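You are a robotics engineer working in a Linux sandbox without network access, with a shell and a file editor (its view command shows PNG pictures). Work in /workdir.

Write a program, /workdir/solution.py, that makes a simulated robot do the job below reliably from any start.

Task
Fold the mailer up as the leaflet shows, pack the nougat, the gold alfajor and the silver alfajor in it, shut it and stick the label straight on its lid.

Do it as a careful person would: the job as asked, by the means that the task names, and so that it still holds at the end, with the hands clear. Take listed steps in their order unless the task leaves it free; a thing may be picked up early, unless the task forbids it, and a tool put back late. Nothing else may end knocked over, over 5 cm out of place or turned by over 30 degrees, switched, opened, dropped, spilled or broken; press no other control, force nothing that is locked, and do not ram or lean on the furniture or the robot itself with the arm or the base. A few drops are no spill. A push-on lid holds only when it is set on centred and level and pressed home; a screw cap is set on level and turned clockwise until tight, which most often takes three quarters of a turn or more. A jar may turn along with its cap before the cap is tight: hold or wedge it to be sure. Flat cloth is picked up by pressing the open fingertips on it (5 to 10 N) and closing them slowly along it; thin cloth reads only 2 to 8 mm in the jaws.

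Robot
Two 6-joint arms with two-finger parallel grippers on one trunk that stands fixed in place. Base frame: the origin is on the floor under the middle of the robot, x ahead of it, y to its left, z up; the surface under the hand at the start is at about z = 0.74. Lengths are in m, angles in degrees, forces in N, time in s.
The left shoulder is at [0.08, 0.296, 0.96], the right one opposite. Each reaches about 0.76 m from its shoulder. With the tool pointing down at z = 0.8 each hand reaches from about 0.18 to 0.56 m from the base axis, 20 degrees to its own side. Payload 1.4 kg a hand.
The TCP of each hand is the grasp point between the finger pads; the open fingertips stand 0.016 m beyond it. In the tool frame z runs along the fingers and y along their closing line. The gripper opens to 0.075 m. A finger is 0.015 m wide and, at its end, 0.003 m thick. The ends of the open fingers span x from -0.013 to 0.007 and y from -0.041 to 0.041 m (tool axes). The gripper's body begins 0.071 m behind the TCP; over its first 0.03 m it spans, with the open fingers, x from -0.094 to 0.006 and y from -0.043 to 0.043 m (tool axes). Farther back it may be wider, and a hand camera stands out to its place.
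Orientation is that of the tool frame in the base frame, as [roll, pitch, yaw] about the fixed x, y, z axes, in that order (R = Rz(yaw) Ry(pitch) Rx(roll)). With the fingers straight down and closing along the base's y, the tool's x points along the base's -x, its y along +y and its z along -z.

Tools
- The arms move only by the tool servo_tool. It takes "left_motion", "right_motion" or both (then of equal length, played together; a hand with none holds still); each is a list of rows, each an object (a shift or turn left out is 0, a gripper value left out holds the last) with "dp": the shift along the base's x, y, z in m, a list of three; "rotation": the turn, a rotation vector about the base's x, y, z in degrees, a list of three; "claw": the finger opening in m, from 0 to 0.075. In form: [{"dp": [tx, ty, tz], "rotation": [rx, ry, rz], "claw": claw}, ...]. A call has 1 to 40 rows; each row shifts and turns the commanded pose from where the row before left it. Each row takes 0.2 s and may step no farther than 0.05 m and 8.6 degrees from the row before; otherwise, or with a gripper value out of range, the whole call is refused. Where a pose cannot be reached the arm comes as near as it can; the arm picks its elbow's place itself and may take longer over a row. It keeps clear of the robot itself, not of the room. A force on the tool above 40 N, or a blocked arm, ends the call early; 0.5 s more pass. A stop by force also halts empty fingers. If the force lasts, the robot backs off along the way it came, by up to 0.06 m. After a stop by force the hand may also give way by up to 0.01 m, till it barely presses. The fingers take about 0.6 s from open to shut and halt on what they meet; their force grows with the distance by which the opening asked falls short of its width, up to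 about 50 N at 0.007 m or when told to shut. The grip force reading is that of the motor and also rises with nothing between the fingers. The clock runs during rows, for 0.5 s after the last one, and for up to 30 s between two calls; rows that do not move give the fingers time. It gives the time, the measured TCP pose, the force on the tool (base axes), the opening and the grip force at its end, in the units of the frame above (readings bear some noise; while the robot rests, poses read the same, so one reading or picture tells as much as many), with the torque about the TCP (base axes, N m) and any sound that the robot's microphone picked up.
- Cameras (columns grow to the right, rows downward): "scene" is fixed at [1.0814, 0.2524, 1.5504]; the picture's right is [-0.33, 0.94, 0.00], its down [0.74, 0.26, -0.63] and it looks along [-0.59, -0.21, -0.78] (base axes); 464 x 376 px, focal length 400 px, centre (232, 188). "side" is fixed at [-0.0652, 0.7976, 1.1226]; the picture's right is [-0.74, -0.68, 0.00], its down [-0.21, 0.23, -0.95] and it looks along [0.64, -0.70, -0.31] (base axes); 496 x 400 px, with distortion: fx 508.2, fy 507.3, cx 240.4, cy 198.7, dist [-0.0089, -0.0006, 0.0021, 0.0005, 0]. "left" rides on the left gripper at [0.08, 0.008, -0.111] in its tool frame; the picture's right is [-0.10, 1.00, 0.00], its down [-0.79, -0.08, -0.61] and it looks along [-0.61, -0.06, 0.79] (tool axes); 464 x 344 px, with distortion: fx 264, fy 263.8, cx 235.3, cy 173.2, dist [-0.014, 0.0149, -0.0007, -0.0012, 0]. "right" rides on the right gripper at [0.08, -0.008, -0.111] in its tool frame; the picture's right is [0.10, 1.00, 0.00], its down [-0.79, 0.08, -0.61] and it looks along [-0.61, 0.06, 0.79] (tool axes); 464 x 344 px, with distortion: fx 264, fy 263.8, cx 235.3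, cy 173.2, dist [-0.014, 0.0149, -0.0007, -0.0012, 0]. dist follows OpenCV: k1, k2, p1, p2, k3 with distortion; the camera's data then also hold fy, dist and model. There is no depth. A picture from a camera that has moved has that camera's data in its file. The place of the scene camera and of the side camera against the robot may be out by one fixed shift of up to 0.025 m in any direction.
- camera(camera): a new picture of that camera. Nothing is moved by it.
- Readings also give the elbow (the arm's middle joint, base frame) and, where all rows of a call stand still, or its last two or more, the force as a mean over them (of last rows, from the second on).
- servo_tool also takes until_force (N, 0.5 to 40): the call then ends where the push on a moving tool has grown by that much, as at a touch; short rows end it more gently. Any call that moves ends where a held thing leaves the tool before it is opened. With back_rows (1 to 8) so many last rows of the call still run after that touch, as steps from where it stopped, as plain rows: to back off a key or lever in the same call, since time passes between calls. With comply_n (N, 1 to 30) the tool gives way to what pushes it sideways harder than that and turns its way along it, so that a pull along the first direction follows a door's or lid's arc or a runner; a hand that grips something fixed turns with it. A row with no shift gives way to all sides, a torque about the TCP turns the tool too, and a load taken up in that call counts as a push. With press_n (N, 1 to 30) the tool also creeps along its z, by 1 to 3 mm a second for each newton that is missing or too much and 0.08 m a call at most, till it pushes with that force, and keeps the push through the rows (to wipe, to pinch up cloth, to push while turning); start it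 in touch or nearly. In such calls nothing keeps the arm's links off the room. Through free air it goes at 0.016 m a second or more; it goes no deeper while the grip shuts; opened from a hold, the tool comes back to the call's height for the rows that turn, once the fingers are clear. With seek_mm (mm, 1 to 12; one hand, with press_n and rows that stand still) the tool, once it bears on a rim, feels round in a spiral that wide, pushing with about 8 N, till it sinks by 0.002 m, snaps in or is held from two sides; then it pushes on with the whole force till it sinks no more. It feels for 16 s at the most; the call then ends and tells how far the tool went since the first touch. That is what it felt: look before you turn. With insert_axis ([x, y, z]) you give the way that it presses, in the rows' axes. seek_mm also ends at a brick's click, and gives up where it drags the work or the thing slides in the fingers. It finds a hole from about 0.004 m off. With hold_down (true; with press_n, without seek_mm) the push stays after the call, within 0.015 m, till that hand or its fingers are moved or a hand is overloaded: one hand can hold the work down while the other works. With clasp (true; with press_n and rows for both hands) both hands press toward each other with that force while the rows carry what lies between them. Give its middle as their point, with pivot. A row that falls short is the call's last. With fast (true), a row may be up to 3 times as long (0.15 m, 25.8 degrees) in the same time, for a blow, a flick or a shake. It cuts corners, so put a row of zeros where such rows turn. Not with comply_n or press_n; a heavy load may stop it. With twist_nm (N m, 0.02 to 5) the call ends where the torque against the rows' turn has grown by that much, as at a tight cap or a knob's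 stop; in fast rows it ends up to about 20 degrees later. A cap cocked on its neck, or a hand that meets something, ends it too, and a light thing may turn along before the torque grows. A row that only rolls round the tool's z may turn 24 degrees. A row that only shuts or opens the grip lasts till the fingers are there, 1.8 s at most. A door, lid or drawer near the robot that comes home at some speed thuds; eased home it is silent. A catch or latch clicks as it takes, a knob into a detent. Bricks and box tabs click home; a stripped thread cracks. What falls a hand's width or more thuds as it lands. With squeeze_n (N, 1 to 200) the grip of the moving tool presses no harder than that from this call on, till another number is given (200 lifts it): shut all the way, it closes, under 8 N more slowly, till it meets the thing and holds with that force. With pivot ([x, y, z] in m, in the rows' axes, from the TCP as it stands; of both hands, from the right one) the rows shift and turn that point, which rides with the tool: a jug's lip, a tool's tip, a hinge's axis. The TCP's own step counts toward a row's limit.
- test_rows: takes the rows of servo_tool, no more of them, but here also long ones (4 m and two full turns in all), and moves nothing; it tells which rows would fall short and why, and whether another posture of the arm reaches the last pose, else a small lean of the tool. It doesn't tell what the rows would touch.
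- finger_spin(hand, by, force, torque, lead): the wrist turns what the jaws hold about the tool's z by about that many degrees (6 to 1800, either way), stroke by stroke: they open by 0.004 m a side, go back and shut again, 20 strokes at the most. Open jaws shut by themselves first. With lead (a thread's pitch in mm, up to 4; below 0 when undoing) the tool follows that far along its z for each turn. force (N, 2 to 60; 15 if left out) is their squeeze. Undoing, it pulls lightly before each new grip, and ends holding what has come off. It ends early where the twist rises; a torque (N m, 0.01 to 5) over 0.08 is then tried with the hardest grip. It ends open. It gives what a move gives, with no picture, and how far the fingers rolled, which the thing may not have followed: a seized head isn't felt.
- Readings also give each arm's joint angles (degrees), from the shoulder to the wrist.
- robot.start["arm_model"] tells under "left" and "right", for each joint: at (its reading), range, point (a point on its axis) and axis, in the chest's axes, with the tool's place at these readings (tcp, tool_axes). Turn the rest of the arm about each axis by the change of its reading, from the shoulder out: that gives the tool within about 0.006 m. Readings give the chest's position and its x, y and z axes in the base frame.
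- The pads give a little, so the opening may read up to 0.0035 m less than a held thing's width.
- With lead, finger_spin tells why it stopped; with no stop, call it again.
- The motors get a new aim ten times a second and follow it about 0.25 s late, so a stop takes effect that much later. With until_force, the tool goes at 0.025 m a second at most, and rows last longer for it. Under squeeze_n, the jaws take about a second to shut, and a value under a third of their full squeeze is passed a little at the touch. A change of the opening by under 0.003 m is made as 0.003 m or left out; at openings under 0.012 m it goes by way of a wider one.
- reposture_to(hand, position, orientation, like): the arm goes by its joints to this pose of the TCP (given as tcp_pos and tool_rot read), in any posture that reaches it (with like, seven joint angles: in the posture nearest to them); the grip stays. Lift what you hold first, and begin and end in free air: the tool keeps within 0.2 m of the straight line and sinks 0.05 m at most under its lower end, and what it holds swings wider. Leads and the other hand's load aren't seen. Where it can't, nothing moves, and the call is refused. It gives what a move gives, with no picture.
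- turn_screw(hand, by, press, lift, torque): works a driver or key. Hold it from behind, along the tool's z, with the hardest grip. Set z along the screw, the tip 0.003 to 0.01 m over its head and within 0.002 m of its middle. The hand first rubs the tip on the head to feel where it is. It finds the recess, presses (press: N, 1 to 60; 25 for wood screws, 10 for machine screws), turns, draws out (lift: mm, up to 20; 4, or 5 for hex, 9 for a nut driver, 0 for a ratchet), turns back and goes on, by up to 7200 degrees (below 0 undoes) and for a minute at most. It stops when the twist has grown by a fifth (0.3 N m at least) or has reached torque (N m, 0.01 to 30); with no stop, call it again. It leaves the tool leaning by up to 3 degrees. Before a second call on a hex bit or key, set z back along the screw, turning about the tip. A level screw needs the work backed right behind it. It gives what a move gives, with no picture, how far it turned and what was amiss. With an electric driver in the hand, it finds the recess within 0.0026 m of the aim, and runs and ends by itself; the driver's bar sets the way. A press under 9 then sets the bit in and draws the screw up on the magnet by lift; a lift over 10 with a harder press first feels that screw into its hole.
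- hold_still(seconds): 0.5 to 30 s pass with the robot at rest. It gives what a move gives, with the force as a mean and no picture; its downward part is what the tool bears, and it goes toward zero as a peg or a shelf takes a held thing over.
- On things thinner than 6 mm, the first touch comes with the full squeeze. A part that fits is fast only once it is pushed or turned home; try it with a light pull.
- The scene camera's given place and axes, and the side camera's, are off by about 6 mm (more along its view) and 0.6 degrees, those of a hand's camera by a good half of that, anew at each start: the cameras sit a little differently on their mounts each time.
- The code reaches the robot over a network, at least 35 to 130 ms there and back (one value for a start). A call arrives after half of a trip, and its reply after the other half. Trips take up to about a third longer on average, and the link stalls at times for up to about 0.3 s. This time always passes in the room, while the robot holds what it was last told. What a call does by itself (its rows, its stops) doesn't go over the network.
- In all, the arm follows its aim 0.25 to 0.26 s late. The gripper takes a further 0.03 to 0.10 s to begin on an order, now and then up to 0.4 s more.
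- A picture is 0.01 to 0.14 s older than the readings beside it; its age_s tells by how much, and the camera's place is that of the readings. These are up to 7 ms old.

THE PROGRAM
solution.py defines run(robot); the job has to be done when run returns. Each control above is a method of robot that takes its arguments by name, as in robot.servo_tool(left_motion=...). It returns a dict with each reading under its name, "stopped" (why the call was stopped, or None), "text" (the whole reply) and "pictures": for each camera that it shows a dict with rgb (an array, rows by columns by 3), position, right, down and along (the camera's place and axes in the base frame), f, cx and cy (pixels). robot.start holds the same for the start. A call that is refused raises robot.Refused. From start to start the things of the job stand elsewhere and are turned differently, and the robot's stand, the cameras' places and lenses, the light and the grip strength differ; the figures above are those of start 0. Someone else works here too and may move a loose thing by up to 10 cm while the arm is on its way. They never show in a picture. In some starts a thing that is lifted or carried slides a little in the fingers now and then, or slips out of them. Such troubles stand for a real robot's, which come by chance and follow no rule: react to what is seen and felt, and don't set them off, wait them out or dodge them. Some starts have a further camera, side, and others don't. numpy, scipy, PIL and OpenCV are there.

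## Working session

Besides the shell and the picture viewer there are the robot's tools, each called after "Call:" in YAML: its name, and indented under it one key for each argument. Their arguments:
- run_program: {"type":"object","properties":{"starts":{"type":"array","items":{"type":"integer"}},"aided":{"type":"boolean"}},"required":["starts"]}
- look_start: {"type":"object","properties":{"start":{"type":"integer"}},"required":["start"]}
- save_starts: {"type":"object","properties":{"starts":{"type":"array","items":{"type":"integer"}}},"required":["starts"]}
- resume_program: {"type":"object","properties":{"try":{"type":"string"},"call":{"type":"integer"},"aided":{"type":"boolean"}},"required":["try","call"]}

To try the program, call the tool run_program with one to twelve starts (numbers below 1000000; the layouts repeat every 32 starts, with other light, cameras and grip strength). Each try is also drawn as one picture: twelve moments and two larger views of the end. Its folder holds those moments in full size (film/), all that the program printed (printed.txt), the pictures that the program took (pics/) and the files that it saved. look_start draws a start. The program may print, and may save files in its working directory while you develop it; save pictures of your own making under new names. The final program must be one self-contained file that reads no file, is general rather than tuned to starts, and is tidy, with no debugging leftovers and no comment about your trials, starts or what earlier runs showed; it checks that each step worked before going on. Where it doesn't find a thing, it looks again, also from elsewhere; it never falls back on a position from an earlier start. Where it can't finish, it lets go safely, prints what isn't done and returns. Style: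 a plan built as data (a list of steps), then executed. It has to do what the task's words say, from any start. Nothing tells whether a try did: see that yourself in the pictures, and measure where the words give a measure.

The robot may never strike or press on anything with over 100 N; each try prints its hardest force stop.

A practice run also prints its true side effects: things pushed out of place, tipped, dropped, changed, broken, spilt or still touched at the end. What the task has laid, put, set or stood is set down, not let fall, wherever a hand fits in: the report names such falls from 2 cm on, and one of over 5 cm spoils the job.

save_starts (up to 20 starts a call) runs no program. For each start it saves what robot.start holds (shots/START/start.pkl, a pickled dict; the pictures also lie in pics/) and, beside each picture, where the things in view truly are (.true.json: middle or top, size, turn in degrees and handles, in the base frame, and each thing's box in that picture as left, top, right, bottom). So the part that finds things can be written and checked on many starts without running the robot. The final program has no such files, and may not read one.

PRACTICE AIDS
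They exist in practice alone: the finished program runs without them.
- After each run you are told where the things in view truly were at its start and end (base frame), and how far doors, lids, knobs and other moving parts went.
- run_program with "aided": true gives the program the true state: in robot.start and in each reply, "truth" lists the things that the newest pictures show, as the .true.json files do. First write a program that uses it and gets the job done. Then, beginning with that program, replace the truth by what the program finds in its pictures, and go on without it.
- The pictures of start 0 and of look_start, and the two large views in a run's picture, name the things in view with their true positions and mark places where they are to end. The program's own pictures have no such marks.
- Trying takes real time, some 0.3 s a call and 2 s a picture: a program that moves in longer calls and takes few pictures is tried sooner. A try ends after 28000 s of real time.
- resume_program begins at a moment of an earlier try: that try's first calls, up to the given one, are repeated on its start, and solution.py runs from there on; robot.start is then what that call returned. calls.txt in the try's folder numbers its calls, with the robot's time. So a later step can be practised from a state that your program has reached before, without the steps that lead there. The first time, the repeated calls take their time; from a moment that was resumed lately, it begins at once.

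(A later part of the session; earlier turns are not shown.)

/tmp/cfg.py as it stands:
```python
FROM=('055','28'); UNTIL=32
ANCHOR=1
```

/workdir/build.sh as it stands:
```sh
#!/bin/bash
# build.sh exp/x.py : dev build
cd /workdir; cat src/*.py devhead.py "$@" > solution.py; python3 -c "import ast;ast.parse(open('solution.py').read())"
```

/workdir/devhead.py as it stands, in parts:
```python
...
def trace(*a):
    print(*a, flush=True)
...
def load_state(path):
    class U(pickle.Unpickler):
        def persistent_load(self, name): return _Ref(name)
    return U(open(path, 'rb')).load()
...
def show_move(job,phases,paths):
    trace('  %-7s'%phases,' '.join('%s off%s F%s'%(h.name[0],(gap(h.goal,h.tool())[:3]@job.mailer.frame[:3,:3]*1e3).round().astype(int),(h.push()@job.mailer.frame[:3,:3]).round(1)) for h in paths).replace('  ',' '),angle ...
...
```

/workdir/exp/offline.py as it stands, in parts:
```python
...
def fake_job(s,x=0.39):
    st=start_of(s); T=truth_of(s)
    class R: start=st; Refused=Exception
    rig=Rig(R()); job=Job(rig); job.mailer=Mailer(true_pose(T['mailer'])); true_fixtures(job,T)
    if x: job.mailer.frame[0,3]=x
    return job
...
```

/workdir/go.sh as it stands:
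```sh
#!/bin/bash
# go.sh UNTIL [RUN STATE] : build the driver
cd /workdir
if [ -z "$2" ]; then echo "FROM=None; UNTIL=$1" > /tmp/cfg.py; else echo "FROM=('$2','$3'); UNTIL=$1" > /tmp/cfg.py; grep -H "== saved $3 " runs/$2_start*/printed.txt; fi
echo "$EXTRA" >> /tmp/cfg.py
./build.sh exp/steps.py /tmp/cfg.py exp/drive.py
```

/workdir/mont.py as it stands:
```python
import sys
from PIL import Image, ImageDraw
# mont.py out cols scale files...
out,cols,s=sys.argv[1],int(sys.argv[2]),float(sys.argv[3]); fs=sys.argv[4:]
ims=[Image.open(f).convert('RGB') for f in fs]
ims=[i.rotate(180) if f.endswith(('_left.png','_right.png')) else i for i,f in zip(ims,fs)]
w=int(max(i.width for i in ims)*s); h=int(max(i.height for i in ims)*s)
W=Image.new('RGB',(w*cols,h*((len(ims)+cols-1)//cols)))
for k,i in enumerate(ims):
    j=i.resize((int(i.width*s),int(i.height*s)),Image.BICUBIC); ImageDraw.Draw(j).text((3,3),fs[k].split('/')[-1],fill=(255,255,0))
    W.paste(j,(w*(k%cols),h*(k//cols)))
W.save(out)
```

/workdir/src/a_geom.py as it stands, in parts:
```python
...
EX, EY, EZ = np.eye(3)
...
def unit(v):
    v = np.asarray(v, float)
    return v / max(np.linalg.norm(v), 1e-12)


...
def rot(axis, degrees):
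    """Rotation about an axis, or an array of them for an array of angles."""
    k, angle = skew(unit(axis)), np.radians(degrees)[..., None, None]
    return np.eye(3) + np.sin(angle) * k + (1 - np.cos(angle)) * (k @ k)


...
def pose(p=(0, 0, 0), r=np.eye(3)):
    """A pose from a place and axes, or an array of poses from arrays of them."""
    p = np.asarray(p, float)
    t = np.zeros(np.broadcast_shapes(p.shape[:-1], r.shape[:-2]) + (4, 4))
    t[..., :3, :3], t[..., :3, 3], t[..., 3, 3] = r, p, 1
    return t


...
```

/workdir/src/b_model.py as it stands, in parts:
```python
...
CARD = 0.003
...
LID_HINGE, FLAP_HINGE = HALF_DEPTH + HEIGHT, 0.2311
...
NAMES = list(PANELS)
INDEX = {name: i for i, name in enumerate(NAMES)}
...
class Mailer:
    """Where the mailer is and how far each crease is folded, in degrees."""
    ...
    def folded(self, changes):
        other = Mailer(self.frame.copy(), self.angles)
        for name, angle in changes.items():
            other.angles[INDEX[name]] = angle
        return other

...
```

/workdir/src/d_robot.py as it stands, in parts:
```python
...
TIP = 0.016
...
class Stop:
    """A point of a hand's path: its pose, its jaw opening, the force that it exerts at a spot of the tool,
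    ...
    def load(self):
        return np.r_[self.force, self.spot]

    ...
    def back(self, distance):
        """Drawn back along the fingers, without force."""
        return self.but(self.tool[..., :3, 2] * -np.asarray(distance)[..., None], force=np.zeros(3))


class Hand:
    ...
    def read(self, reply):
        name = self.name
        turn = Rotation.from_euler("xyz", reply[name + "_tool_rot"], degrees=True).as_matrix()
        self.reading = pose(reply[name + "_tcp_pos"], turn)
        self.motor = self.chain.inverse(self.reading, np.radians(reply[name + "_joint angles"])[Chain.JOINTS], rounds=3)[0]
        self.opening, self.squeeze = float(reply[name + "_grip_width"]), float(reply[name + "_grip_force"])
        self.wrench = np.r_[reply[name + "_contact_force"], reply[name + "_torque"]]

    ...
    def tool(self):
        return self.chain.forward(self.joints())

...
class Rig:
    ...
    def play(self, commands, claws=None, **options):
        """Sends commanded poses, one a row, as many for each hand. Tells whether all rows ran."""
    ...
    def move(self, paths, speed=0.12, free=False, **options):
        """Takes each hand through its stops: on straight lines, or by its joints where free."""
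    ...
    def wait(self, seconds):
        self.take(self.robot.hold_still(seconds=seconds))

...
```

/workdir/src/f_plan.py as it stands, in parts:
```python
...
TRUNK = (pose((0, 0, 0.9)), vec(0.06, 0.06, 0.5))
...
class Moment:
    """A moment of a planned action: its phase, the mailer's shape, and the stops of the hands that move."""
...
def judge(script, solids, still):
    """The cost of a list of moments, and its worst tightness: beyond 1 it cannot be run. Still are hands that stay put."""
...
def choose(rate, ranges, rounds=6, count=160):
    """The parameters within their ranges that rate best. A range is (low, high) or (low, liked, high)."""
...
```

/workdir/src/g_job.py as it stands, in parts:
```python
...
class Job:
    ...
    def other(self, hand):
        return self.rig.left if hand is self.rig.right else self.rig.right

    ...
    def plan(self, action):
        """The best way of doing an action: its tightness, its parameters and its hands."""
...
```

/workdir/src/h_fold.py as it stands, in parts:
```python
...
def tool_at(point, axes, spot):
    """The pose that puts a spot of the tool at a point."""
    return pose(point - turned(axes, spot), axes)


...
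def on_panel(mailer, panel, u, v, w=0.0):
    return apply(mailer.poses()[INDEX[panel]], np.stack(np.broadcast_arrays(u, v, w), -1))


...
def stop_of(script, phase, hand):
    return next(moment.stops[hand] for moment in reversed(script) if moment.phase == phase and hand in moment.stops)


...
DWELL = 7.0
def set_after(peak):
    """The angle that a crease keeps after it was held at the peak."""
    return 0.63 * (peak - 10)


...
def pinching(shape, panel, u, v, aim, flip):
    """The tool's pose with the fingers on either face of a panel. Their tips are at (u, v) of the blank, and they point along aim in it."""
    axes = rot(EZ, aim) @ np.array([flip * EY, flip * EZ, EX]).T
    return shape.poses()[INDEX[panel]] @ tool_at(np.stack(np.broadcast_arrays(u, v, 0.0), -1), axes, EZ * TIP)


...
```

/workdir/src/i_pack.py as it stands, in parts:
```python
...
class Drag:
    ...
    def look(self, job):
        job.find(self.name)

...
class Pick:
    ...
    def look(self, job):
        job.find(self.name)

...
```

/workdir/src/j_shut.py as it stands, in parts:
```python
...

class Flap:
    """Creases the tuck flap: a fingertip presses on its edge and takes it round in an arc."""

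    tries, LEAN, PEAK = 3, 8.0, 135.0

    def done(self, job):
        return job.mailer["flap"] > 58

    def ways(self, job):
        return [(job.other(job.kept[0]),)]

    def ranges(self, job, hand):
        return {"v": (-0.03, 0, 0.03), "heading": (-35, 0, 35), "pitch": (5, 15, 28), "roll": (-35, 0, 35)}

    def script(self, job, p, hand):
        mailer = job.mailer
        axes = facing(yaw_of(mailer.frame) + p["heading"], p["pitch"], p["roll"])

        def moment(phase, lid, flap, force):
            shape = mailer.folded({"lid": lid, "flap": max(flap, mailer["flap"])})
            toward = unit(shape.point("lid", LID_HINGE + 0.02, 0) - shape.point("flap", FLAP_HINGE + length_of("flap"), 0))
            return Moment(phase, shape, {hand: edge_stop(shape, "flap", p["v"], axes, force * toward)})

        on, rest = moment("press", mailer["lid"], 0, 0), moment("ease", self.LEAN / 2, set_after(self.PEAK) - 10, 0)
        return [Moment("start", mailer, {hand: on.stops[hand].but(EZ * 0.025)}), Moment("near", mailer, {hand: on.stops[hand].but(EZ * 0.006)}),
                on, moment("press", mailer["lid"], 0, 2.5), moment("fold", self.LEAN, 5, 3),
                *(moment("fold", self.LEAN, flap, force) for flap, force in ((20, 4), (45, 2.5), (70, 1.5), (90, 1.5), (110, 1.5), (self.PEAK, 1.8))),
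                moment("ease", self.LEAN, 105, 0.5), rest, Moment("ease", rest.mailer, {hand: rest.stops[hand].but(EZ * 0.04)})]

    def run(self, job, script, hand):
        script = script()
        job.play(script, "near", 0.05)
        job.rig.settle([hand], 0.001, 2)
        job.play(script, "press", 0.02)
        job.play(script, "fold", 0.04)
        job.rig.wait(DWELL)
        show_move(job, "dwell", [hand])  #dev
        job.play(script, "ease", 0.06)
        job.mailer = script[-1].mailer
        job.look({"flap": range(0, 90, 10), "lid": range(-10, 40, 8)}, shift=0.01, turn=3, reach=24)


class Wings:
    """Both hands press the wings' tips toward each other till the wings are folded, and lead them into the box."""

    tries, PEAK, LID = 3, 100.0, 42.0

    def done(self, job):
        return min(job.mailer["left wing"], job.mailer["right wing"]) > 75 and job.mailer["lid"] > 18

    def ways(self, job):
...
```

View /workdir/v/m.png

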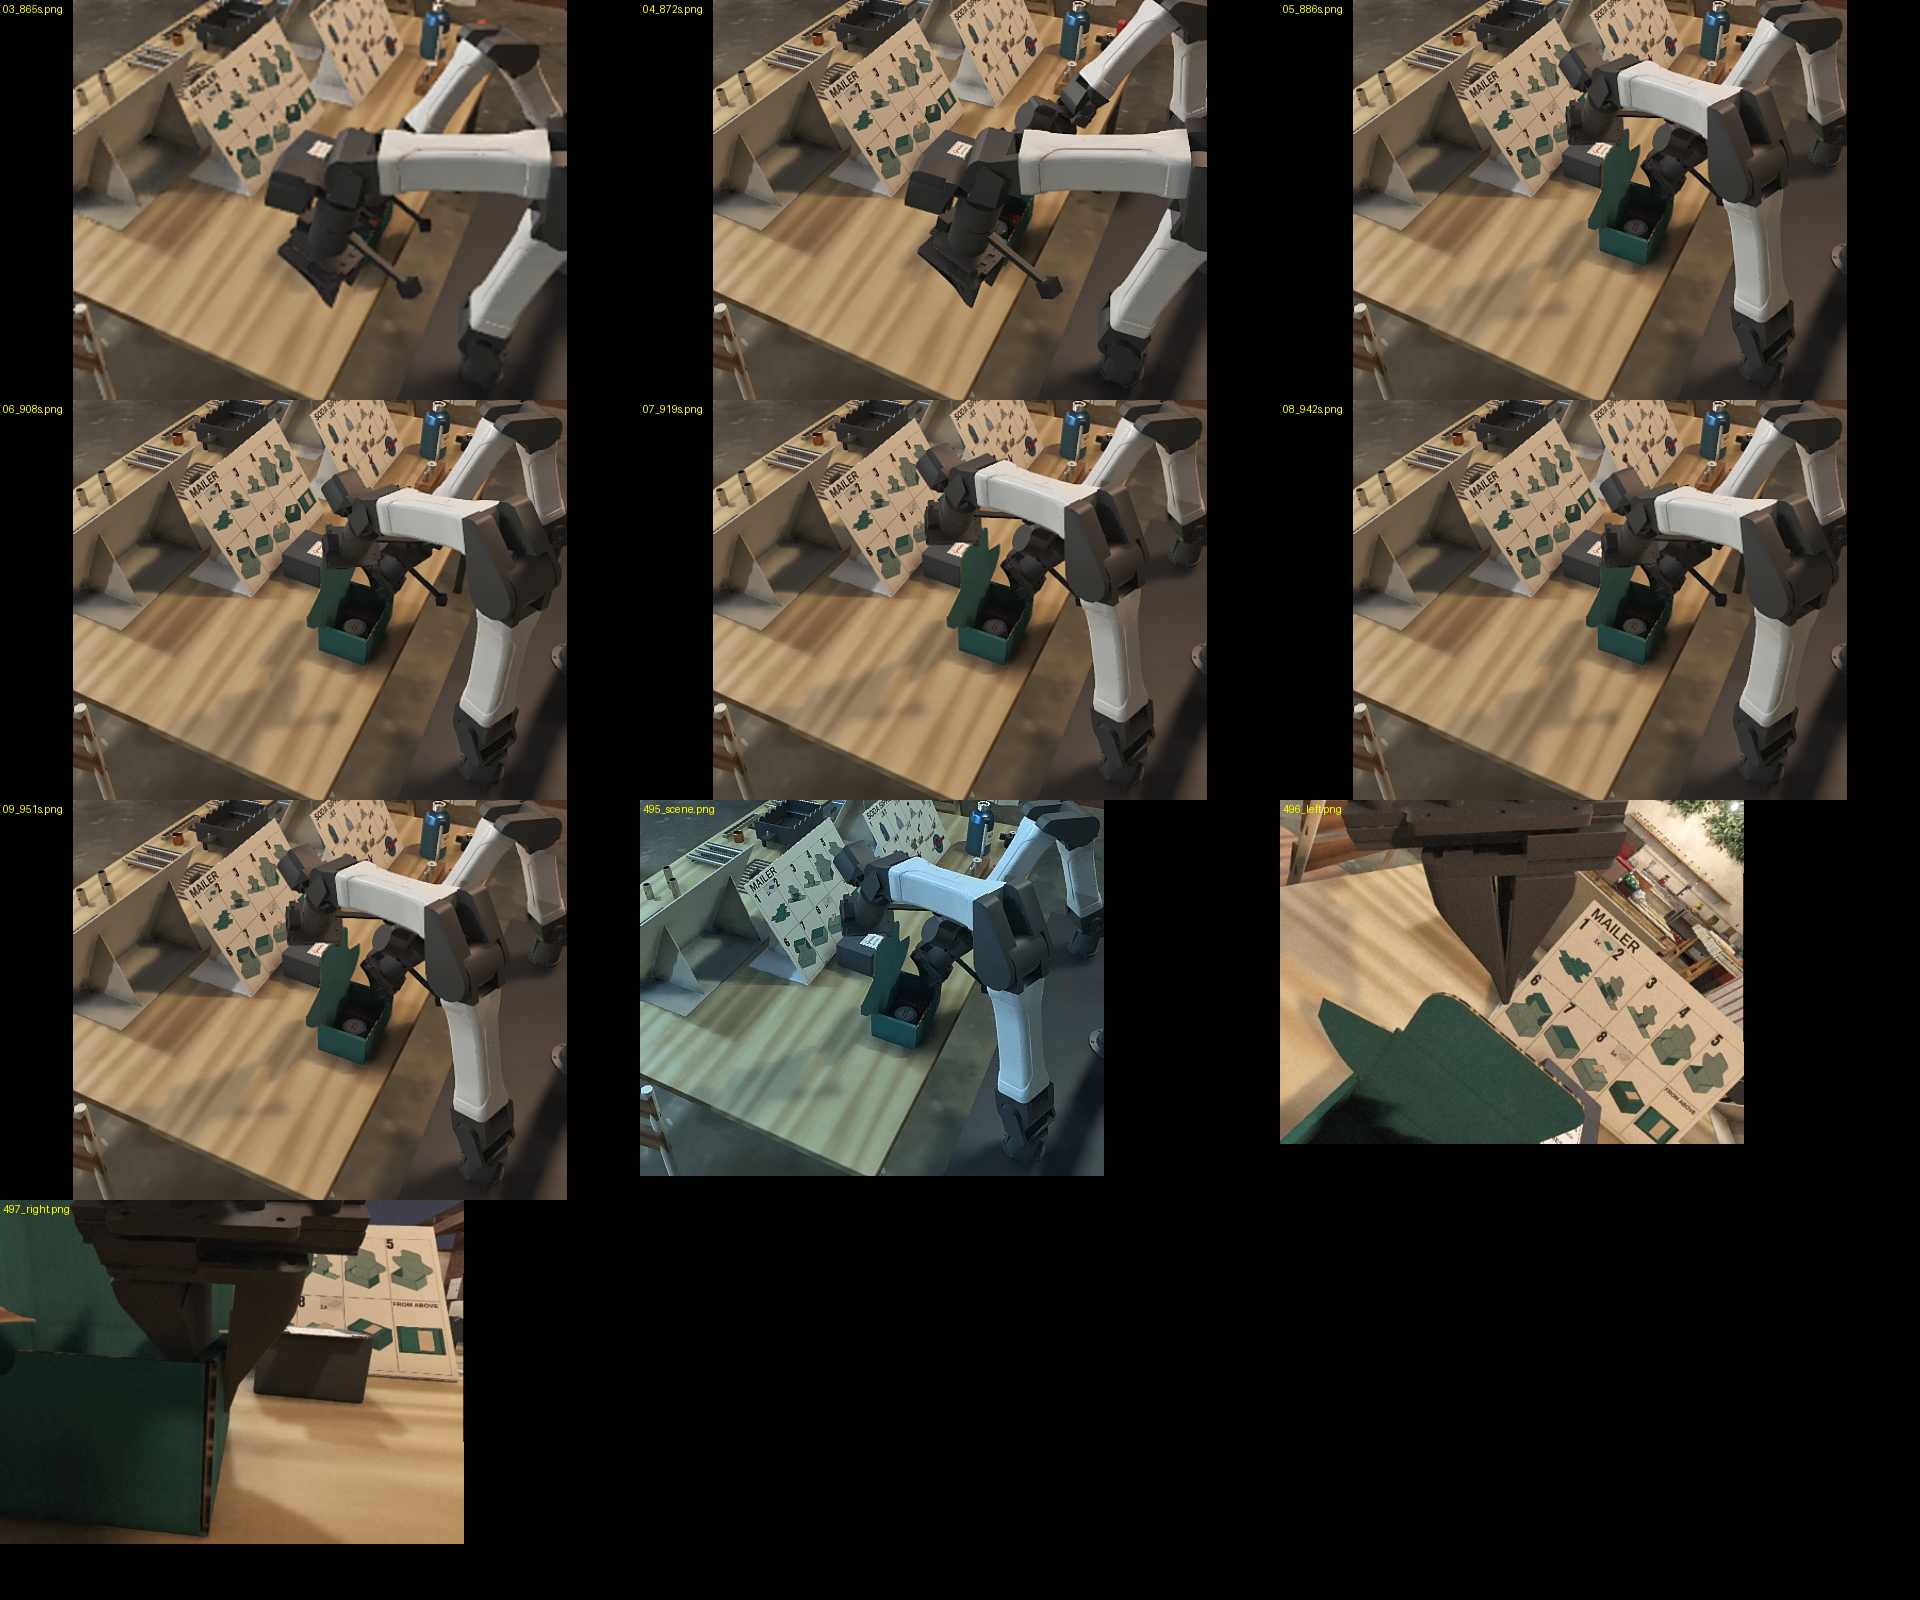

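```bash
cd /workdir; cat exp/offline.py; cat dev.py | head -40
```

```text
exec(open('/workdir/dev.py').read()); exec(open('/workdir/exp/steps.py').read())
def fake_job(s,x=0.39):
    st=start_of(s); T=truth_of(s)
    class R: start=st; Refused=Exception
    rig=Rig(R()); job=Job(rig); job.mailer=Mailer(true_pose(T['mailer'])); true_fixtures(job,T)
    if x: job.mailer.frame[0,3]=x
    return job
def dry(job,first,last,STEPS=None):
    out=[]
    for k,a in enumerate((STEPS or steps_of(job))[:last]):
        if k==0: continue
        if isinstance(a,Release): job.kept.remove(job.rig.hands[a.side]); continue
        if k<first and isinstance(a,(Pry,Carry)) and not getattr(a,'keep',0):
            job.mailer=job.mailer.folded({a.panel:a.enough+4}) if isinstance(a,Pry) else a.rest(job.mailer); continue
        w=0
        for n in range(3):
            worst,p,way=job.plan(a); sc=a.script(job,p,*way); w=max(w,worst)
            for m in sc:
                if m.phase=='later': continue
                job.mailer=m.mailer
                for h,st in m.stops.items(): h.motor=h.solve(st.tool)[0]; h.goal=st.tool; h.claw=float(st.claw); h.load=st.load(); h.touch=st.touch
            if getattr(a,'keep',0) or isinstance(a,(Keep,Hold)): job.kept.append(way[0])
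            if a.done(job): break
        out.append((k,w,way[0].name[0]))
    return out
if __name__=='__main__':
  first,last=map(int,sys.argv[1].split(':'))
  for s in map(int,sys.argv[2:]):
    job=fake_job(s); print('start',s,job.mailer.frame[:2,3],round(yaw_of(job.mailer.frame)))
    dry(job,first,last)
import pickle,json,glob,os,sys,time
for f in sorted(glob.glob('/workdir/src/*.py')): exec(compile(open(f).read(),f,'exec'))
exec(open('/workdir/devhead.py').read())
def truth_of(s):
    T={}
    for f in glob.glob(f'/workdir/shots/{s}/pics/*.true.json'):
        for t in json.load(open(f))['things']: T.setdefault(t['name'],t)
    return T
def start_of(s): return pickle.load(open(f'/workdir/shots/{s}/start.pkl','rb'))
def true_frame(m): return pose([*m['centre'][:2],0.7415],rot(EZ,m['yaw']+90))
def overlay(view,mailer,scale=2,flip=False):
    img=cv2.resize(view.rgb.astype('u1'),None,fx=scale,fy=scale,interpolation=cv2.INTER_CUBIC)
    hid=cv2.resize(view.hidden,None,fx=scale,fy=scale); cs,_=cv2.findContours(hid,cv2.RETR_LIST,cv2.CHAIN_APPROX_NONE); cv2.drawContours(img,cs,-1,(90,90,255),1)
    if mailer is not None:
        poses=mailer.poses(); P=np.einsum("nij,nj->ni",poses[EDGE_OWNER,:3,:3],EDGE_POINT)+poses[EDGE_OWNER,:3,3]
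        f,r=cast(poses,view.pose[:3,3],P); uv,z=view.project(P); vis=(r>1-0.005/np.maximum(z,.01))&(z>0.02)
        for u in uv[vis]: cv2.circle(img,tuple(np.round((u+.5)*scale-.5).astype(int)),0,(255,255,0),-1)
        o,pts,px,n,w=outline_in(view,poses)
        if len(px):
            off,found,seen=find_rims(view,px,n,3)
            for u,f in zip(px,found&(abs(off)<1.5)): cv2.circle(img,tuple(np.round((u+.5)*scale-.5).astype(int)),1,(0,255,0) if f else (255,0,0),-1)
    return np.ascontiguousarray(img[::-1,::-1]) if flip else img
def tile(imgs,path,cols=2,labels=None):
    h=max(i.shape[0] for i in imgs); w=max(i.shape[1] for i in imgs); W=np.zeros((h*((len(imgs)+cols-1)//cols),w*cols,3),'u1')
    for k,i in enumerate(imgs):
        W[h*(k//cols):h*(k//cols)+i.shape[0],w*(k%cols):w*(k%cols)+i.shape[1]]=i
        if labels: cv2.putText(W,str(labels[k]),(w*(k%cols)+3,h*(k//cols)+14),0,0.5,(255,255,0))
    cv2.imwrite(path,W[...,::-1])
```

```bash
cd /workdir; cat > exp/s1.py <<'E'
exec(open('/workdir/exp/offline.py').read().split("if __name__")[0])
BOX={n:90 for n in NAMES[1:] if n not in('lid','flap','left wing','right wing')}
class FlapP:
    MARGIN=0.012
    def __init__(s,peak): s.PEAK=peak
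    def ways(self,job): return [(h,f) for h in job.rig.hands.values() for f in (1,-1)]
    def ranges(self,job,*w): return {"u":(0.27,0.28,0.285),"v":(-0.05,0.05),"aim":(110,250)}
    def script(self,job,p,hand,flip):
        m=job.mailer; out=[]
        for lid,flap in ((0,0),(self.LID/2,self.PEAK/4),(self.LID,self.PEAK/2),(self.LID,self.PEAK*.75),(self.LID,self.PEAK)):
            sh=m.folded({'lid':lid,'flap':flap}); out.append(Moment('f',sh,{hand:Stop(pinching(sh,'flap',p['u'],p['v'],p['aim'],flip),0.0,touch=('flap',))}))
        return out
job=fake_job(14); 
for x,y,yaw in ((0.39,0.02,3),(0.39,0.0,-20),(0.39,0.0,20),(0.44,0.0,0)):
  job.mailer=Mailer(pose((x,y,.7415),rot(EZ,yaw))).folded(BOX)
  for lid,peak in ((-10,110),(-25,125),(-40,135)):
    a=FlapP(peak); a.LID=lid; r=[]
    for way in a.ways(job):
        c,w,p=choose(lambda p: judge(a.script(job,p,*way),{'trunk':TRUNK},[]),a.ranges(job),4,80); r.append('%s%+d %.2f aim%.0f v%.2f'%(way[0].name[0],way[1],w,p['aim'],p['v']))
    print(x,y,yaw,lid,peak,r,flush=True)
E
python3 exp/s1.py; python3 - <<'E'
import pickle
s=pickle.load(open('/workdir/shots/14/start.pkl','rb')); print(s['arm_model']['left']['range'])
E
```

```text
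0.39 0.02 3 -10 110 ['l+1 3.04 aim250 v0.05', 'l-1 3.88 aim206 v-0.05', 'r+1 3.25 aim124 v0.05', 'r-1 2.42 aim112 v-0.05']
0.39 0.02 3 -25 125 ['l+1 2.73 aim249 v0.05', 'l-1 3.40 aim204 v-0.05', 'r+1 2.93 aim147 v0.05', 'r-1 2.11 aim113 v-0.05']
0.39 0.02 3 -40 135 ['l+1 2.03 aim247 v0.05', 'l-1 2.29 aim205 v-0.05', 'r+1 1.86 aim148 v0.05', 'r-1 1.42 aim115 v-0.05']
0.39 0.0 -20 -10 110 ['l+1 2.25 aim243 v0.05', 'l-1 3.43 aim250 v0.01', 'r+1 2.87 aim153 v0.05', 'r-1 5.42 aim122 v-0.05']
0.39 0.0 -20 -25 125 ['l+1 1.81 aim241 v0.05', 'l-1 3.09 aim250 v0.01', 'r+1 2.61 aim156 v0.05', 'r-1 5.23 aim123 v-0.05']
0.39 0.0 -20 -40 135 ['l+1 0.75 aim238 v0.04', 'l-1 1.65 aim250 v0.01', 'r+1 1.31 aim156 v0.05', 'r-1 4.76 aim131 v-0.05']
0.39 0.0 20 -10 110 ['l+1 5.31 aim237 v0.04', 'l-1 2.87 aim209 v-0.05', 'r+1 3.42 aim110 v-0.01', 'r-1 2.27 aim118 v-0.05']
0.39 0.0 20 -25 125 ['l+1 5.08 aim237 v0.05', 'l-1 2.67 aim204 v-0.05', 'r+1 3.02 aim110 v-0.01', 'r-1 1.81 aim118 v-0.05']
0.39 0.0 20 -40 135 ['l+1 4.73 aim229 v0.05', 'l-1 1.29 aim204 v-0.05', 'r+1 1.66 aim110 v-0.01', 'r-1 0.69 aim122 v-0.04']
0.44 0.0 0 -10 110 ['l+1 1.64 aim248 v0.05', 'l-1 2.70 aim236 v-0.05', 'r+1 2.65 aim123 v0.05', 'r-1 1.67 aim112 v-0.05']
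0.44 0.0 0 -25 125 ['l+1 1.45 aim247 v0.05', 'l-1 2.40 aim235 v-0.05', 'r+1 2.37 aim127 v0.05', 'r-1 1.37 aim113 v-0.05']
0.44 0.0 0 -40 135 ['l+1 0.81 aim244 v0.05', 'l-1 1.49 aim222 v-0.05', 'r+1 1.53 aim134 v0.05', 'r-1 0.75 aim116 v-0.05']
[[-148.0, 173.0], [-88.0, 118.0], [0.0, 0.0], [2.0, 175.0], [-88.0, 88.0], [2.0, 178.0], [-118.0, 118.0]]
```

```bash
cd /workdir
python3 - <<'E'
s=open('src/j_shut.py').read()
a=s.index('class Flap:'); b=s.index('class Wings:')
new='''class Flap:
    """Creases the tuck flap. The jaws pinch it and turn it as far as the wrist goes; the finger on its back then takes it on alone."""

    tries, PINCHED, PEAK, OPENING = 3, 85.0, 137.0, 0.03

    def done(self, job):
        return job.mailer["flap"] > 62

    def ways(self, job):
        return [(job.other(job.kept[0]), flip) for flip in (1, -1)]

    def ranges(self, job, hand, flip):
        return {"u": (0.276, 0.282, 0.284), "v": (-0.045, 0.045), "aim": (110, 250)}

    def script(self, job, p, hand, flip):
        mailer, i = job.mailer, INDEX["flap"]

        def grip(shape, claw=0.0):
            return Stop(pinching(shape, "flap", p["u"], p["v"], p["aim"], flip), claw, touch=("flap",))

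        def pinched(phase, lid, flap):
            shape = mailer.folded({"lid": lid, "flap": flap})
            return Moment(phase, shape, {hand: grip(shape)})

        turning = [pinched("fold", mailer["lid"] + (-6 - mailer["lid"]) * share, mailer["flap"] + (self.PINCHED - mailer["flap"]) * share) for share in (0.33, 0.67, 1)]
        axes = turning[-1].stops[hand].tool[..., :3, :3]
        corner = np.stack(np.broadcast_arrays(0.007 * flip * np.clip(4 * np.sin(np.radians(p["aim"])), -1, 1), -flip * self.OPENING / 2, TIP), -1)

        def pushed(phase, lid, flap, force, off=0.0):
            shape = mailer.folded({"lid": lid, "flap": flap})
            point = on_panel(shape, "flap", p["u"] - 0.007 * np.abs(np.sin(np.radians(p["aim"]))), p["v"], -CARD / 2 - off)
            toward = unit(shape.point("lid", LID_HINGE, 0) - shape.point("flap", 0.275, 0))
            return Moment(phase, shape, {hand: Stop(tool_at(point, axes, corner), self.OPENING, force * toward, ("flap",), corner)})

        around, loose = grip(mailer, 0.026), pushed("ease", 0, set_after(self.PEAK), 0, 0.008)
        return [Moment("start", mailer, {hand: around.back(0.04)}), Moment("around", mailer, {hand: around}), pinched("shut", mailer["lid"], mailer["flap"]),
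                *turning, pushed("push", -6, self.PINCHED, 2), pushed("push", 0, 100, 2.5), pushed("push", 4, 120, 3), pushed("push", 6, self.PEAK, 3),
                pushed("ease", 3, 105, 1), loose, Moment("ease", loose.mailer, {hand: loose.stops[hand].back(0.04)})]

    def run(self, job, script, hand, flip):
        script, rig = script(), job.rig
        job.play(script, "around", 0.06)
        job.play(script, "shut", 0.02)
        rig.grip(hand, 0.0)
        trace("  opening", hand.opening)  #dev
        if 0.001 < hand.opening < 0.005:
            job.play(script, "fold", 0.06)
            job.play(script, "push", 0.03)
            rig.wait(DWELL)
            show_move(job, "dwell", [hand])  #dev
            job.play(script, "ease", 0.06)
            job.mailer = script[-1].mailer
        else:
            rig.move({hand: [stop_of(script, "around", hand), script[0].stops[hand]]}, 0.08)
        job.look({"flap": range(0, 90, 10), "lid": range(-10, 40, 8)}, shift=0.01, turn=3, reach=24)


'''
open('src/j_shut.py','w').write(s[:a]+new+s[b:])
E
cat > exp/s2.py <<'E'
exec(open('/workdir/exp/offline.py').read().split("if __name__")[0])
d=load_state('/workdir/runs/056_start14/state_29.pkl'); job=d['obj']
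class R: n=0
job.rig.robot=R()
job.plan(Flap())
E
python3 exp/s2.py
```

```text
PLAN Flap  ['left', -1] cost 11.62 worst 1.60 2 u=0.281 v=0.045 aim=203 call 0
  key push ['left'] [(1.6, 3), (0.04, 0), (0.0, 0), (0.31, 31)] []
```

```bash
cd /workdir; python3 - <<'E'
s=open('src/j_shut.py').read()
s=s.replace('''"aim": (110, 250)}''','''"aim": (110, 250), "dip": (0, 15, 45)}''')
s=s.replace('''            return Moment(phase, shape, {hand: Stop(tool_at(point, axes, corner), self.OPENING''','''            dipped = rot(mailer.frame[:3, 1], p["dip"] * np.clip((flap - self.PINCHED) / 35, 0, 1)) @ axes
            return Moment(phase, shape, {hand: Stop(tool_at(point, dipped, corner), self.OPENING''')
open('src/j_shut.py','w').write(s)
E
cat >> exp/s2.py <<'E'
for P in (75,80):
    a=Flap(); a.PINCHED=P; job.plan(a)
E
python3 exp/s2.py
```

```text
PLAN Flap  ['left', -1] cost 1.92 worst 0.50 2 u=0.284 v=0.045 aim=211 dip=8.81 call 0
PLAN Flap  ['left', 1] cost 1.29 worst 0.51 1 u=0.282 v=0.045 aim=227 dip=15.3 call 0
PLAN Flap  ['left', 1] cost 1.33 worst 0.51 1 u=0.282 v=0.045 aim=225 dip=14.8 call 0
```

```bash
cd /workdir; sed -i 's/tries, PINCHED, PEAK, OPENING = 3, 85.0/tries, PINCHED, PEAK, OPENING = 3, 82.0/' src/j_shut.py; ./go.sh 33 056 29
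```

```text
runs/056_start14/printed.txt:== saved 29 call 432 sim 878 real 105 {'reposture_to': [1, 0, 0, 870], 'servo_tool': [4, 6, 0, 8], 'camera': [3, 2, 3, 0]}
```

Call:
resume_program:
  try: "056_start14"
  call: 432
  aided: true

```text
start 14: the program ran to its end; ended at 988 s after 43 calls; force stops 0; side effects: sb box right side is still touched; sb box right inner is still touched; picture: runs/057_start14/film.png
truly, at the start (base frame, m): mailer middle [0.456, 0.097, 0.741], turned -85.0 degrees; nougat middle [0.643, 0.29, 0.748], turned -30.0 degrees; mailer inside top [0.46, 0.097, 0.743], turned -85.0 degrees; gold alfajor middle [0.465, -0.243, 0.749], turned -52.0 degrees; silver alfajor middle [0.514, -0.333, 0.749], turned 104.0 degrees; label middle [0.549, -0.16, 0.815], turned -93.0 degrees; mailer front wall middle [0.366, 0.089, 0.741], turned to -0.0 degrees (shut 90.0, open 0.0); mailer left front ear middle [0.358, 0.193, 0.741], turned to -0.0 degrees (shut 90.0, open 0.0); mailer right inner wall middle [0.473, -0.102, 0.741], turned to 0.0 degrees (shut 90.0, open 0.0); mailer left outer wall middle [0.445, 0.216, 0.741], turned to -0.0 degrees (shut 90.0, open 0.0); mailer right front ear middle [0.376, -0.015, 0.741], turned to -0.0 degrees (shut 90.0, open 0.0); mailer right wall top middle [0.469, -0.063, 0.741], turned to 0.0 degrees (shut 90.0, open 0.0); mailer left wall top middle [0.442, 0.256, 0.741], turned to 0.0 degrees (shut 90.0, open 0.0); mailer right outer wall middle [0.466, -0.023, 0.741], turned to -0.0 degrees (shut 90.0, open 0.0); mailer left inner wall middle [0.439, 0.295, 0.741], turned to 0.0 degrees (shut 90.0, open 0.0); label feeder middle [0.59, -0.163, 0.777], turned -93.0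 degrees
truly, at the end (base frame, m): mailer middle [0.4, 0.003, 0.742], turned -90.0 degrees; nougat middle [0.403, -0.041, 0.751], turned -4.0 degrees; mailer inside top [0.404, 0.003, 0.743], turned -90.0 degrees; gold alfajor middle [0.394, 0.02, 0.752], turned -84.0 degrees; silver alfajor middle [0.397, 0.02, 0.77], turned 95.0 degrees; label middle [0.549, -0.16, 0.815], turned -93.0 degrees; mailer right front ear middle [0.37, -0.078, 0.777], turned to 89.5 degrees (shut 90.0, open 0.0); mailer right inner wall middle [0.4, -0.075, 0.779], turned to 90.2 degrees (shut 90.0, open 0.0); mailer right outer wall middle [0.4, -0.081, 0.778], turned to 89.7 degrees (shut 90.0, open 0.0); mailer right wall top middle [0.4, -0.078, 0.814], turned to 90.2 degrees (shut 90.0, open 0.0); mailer front wall middle [0.346, 0.002, 0.778], turned to 89.6 degrees (shut 90.0, open 0.0); mailer tuck flap middle [0.425, 0.002, 0.936], turned to 59.0 degrees (shut 90.0, open 0.0); mailer right lid wing middle [0.454, -0.097, 0.866], turned to 0.2 degrees (shut 90.0, open 0.0); mailer back wall middle [0.454, 0.003, 0.778], turned to 89.4 degrees (shut 90.0, open 0.0); mailer left lid wing middle [0.454, 0.102, 0.867], turned to 0.6 degrees (shut 90.0, open 0.0); mailer left wall top middle [0.4, 0.083, 0.815], turned to 90.1 degrees (shut 90.0, open 0.0)
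truly, parts that move: mailer front wall turns from 90 (shut) to 0 (open) degrees: -0 at the start, -0 to 89.6 on the way, 89.6 at the end; mailer left front ear turns from 90 (shut) to 0 (open) degrees: -0 at the start, -0 to 89.5 on the way, 89.5 at the end; mailer right inner wall turns from 90 (shut) to 0 (open) degrees: 0 at the start, 0 to 90.4 on the way, 90.2 at the end; mailer left outer wall turns from 90 (shut) to 0 (open) degrees: -0 at the start, -0 to 89.6 on the way, 89.6 at the end; mailer right front ear turns from 90 (shut) to 0 (open) degrees: -0 at the start, -0 to 89.5 on the way, 89.5 at the end; mailer right wall top turns from 90 (shut) to 0 (open) degrees: 0 at the start, 0 to 90.2 on the way, 90.2 at the end; mailer left wall top turns from 90 (shut) to 0 (open) degrees: 0 at the start, 0 to 90.2 on the way, 90.1 at the end; mailer right outer wall turns from 90 (shut) to 0 (open) degrees: -0 at the start, -0 to 89.8 on the way, 89.7 at the end
PLAN Flap  ['left', 1] cost 2.46 worst 0.60 1 u=0.281 v=0.045 aim=216 dip=14.9 call 432
  look [(229, 239), (109, 221), (71, 111)] err -0.9 -0.3 -0.7
  around  l off[0 2 0] F[-0. -0.6 -0.2] Llidw1 M[0.397, 0.003, 0.741] 1
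  shut    l off[0 1 0] F[-0.3 -0.3 0.3] Llidw1 M[0.397, 0.003, 0.742] 1
  opening 0.002
  fold    l off[1 3 3] F[ 2.5 -3.3 -0.9] Llidw1 lid-4 flap81 M[0.398, 0.003, 0.741] 1
  push    l off[17 3 35] F[ 3. -4.6 -7.7] Llidw1 lid-2 flap94 M[0.398, 0.003, 0.741] 1
  dwell   l off[18 2 35] F[ 3.5 -4.9 -7.7] Llidw1 lid-2 flap94 M[0.398, 0.003, 0.741] 1
  ease    l off[0 1 1] F[ 4.2 -4.3 -0.7] Llidw1 flap55 M[0.398, 0.003, 0.742] 1
  look [(211, 244), (109, 131), (70, 116)] err -2.0 1.3 -0.6 flap 54/55
PLAN Flap  ['left', 1] cost 0.56 worst 0.25 1 u=0.282 v=0.0381 aim=222 dip=16.2 call 447
  look [(179, 236), (102, 163), (63, 115)] err -1.4 -1.1 -0.5 flap 54/55 Lbe 86/?
  around  l off[0 2 0] F[ 1. -2.1 -0.9] Llidw1 flap55 M[0.398, 0.003, 0.742] 1
  shut    l off[1 2 2] F[ 1.1 -2.1 -0.9] Llidw1 flap53 M[0.398, 0.003, 0.742] 1
  opening 0.002
  fold    l off[-1 2 3] F[ 1.3 -2.2 -0.7] Llidw1 lid-4 flap81 M[0.399, 0.003, 0.742] 0
  push    l off[16 3 34] F[ 4.2 -6.5 -8.2] Llidw1 lid-4 flap94 M[0.399, 0.003, 0.742] 0
  dwell   l off[16 3 34] F[ 4.3 -6.4 -8.1] Llidw1 lid-4 flap94 M[0.399, 0.003, 0.741] 0
  ease    l off[-1 1 1] F[ 2.8 -3.7 -1.1] Llidw1 flap56 M[0.399, 0.003, 0.742] 0
  look [(191, 226), (116, 149), (69, 118)] err -1.1 -1.0 0.3 lid 3/? flap 56/56 Lfe 86/? Lbe 86/? Lt 86/90
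PLAN Flap  ['left', 1] cost 0.55 worst 0.25 1 u=0.282 v=0.045 aim=220 dip=14.9 call 461
  look [(204, 234), (101, 171), (69, 115)] err -1.2 -1.6 0.2 lid 3/1 flap 55/56 Lbe 86/? Lt 85/?
  around  l off[-1 3 2] F[ 3.2 -4.7 -1.8] Llidw1 lid1 flap56 M[0.399, 0.003, 0.742] 0
  shut    l off[-1 3 1] F[ 2.2 -3.4 -1.3] Llidw1 flap55 M[0.399, 0.003, 0.742] 0
  opening 0.002
  fold    l off[-1 3 3] F[ 2.4 -3.5 -0.9] Llidw1 lid-6 flap81 M[0.4, 0.003, 0.742] 0
  push    l off[18 3 32] F[ 2.2 -4.4 -7.3] Llidw1 lid-5 flap99 M[0.4, 0.003, 0.742] 0
  dwell   l off[18 3 32] F[ 2.5 -4.6 -7.4] Llidw1 lid-5 flap100 M[0.4, 0.002, 0.741] 0
  ease    l off[-1 1 1] F[ 1.8 -2.2 -0.3] Llidw1 flap59 M[0.4, 0.003, 0.742] 0
  look [(185, 220), (113, 142), (73, 118)] err -1.7 -1.3 0.0 b 86/89 lid 4/? flap 59/59 Lt 85/90
UNFINISHED 29 not done
```

```bash
cd /workdir; ls runs/057_start14/film runs/057_start14/pics/*.png | head -40; sed -n '432,450p' runs/057_start14/calls.txt | cut -c1-150; python3 mont.py v/m.png 3 1 runs/057_start14/film/0[4-9]*.png
```

```text
runs/057_start14/pics/497_scene.png
runs/057_start14/pics/498_left.png
runs/057_start14/pics/499_right.png
runs/057_start14/pics/508_scene.png
runs/057_start14/pics/509_left.png
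runs/057_start14/pics/510_right.png
runs/057_start14/pics/512_scene.png
runs/057_start14/pics/513_left.png
runs/057_start14/pics/514_right.png
runs/057_start14/pics/522_scene.png
runs/057_start14/pics/523_left.png
runs/057_start14/pics/524_right.png
runs/057_start14/pics/526_scene.png
runs/057_start14/pics/527_left.png
runs/057_start14/pics/528_right.png
runs/057_start14/pics/536_scene.png
runs/057_start14/pics/537_left.png
runs/057_start14/pics/538_right.png

runs/057_start14/film:
00_866s.png
01_886s.png
02_886s.png
03_915s.png
04_931s.png
05_931s.png
06_955s.png
07_955s.png
08_964s.png
09_988s.png
10_988s.png
11_988s.png
432 877.9 s servo_tool
433 885.9 s servo_tool
434 886.0 s camera
435 886.1 s camera
436 886.2 s camera
437 888.6 s servo_tool
438 889.6 s servo_tool
439 890.8 s servo_tool
440 899.5 s servo_tool
441 900.5 s servo_tool
442 904.8 s servo_tool
443 912.4 s hold_still
444 915.4 s servo_tool
445 915.5 s camera
446 915.6 s camera
447 915.7 s camera
448 930.6 s servo_tool
449 930.7 s camera
450 930.8 s camera
```

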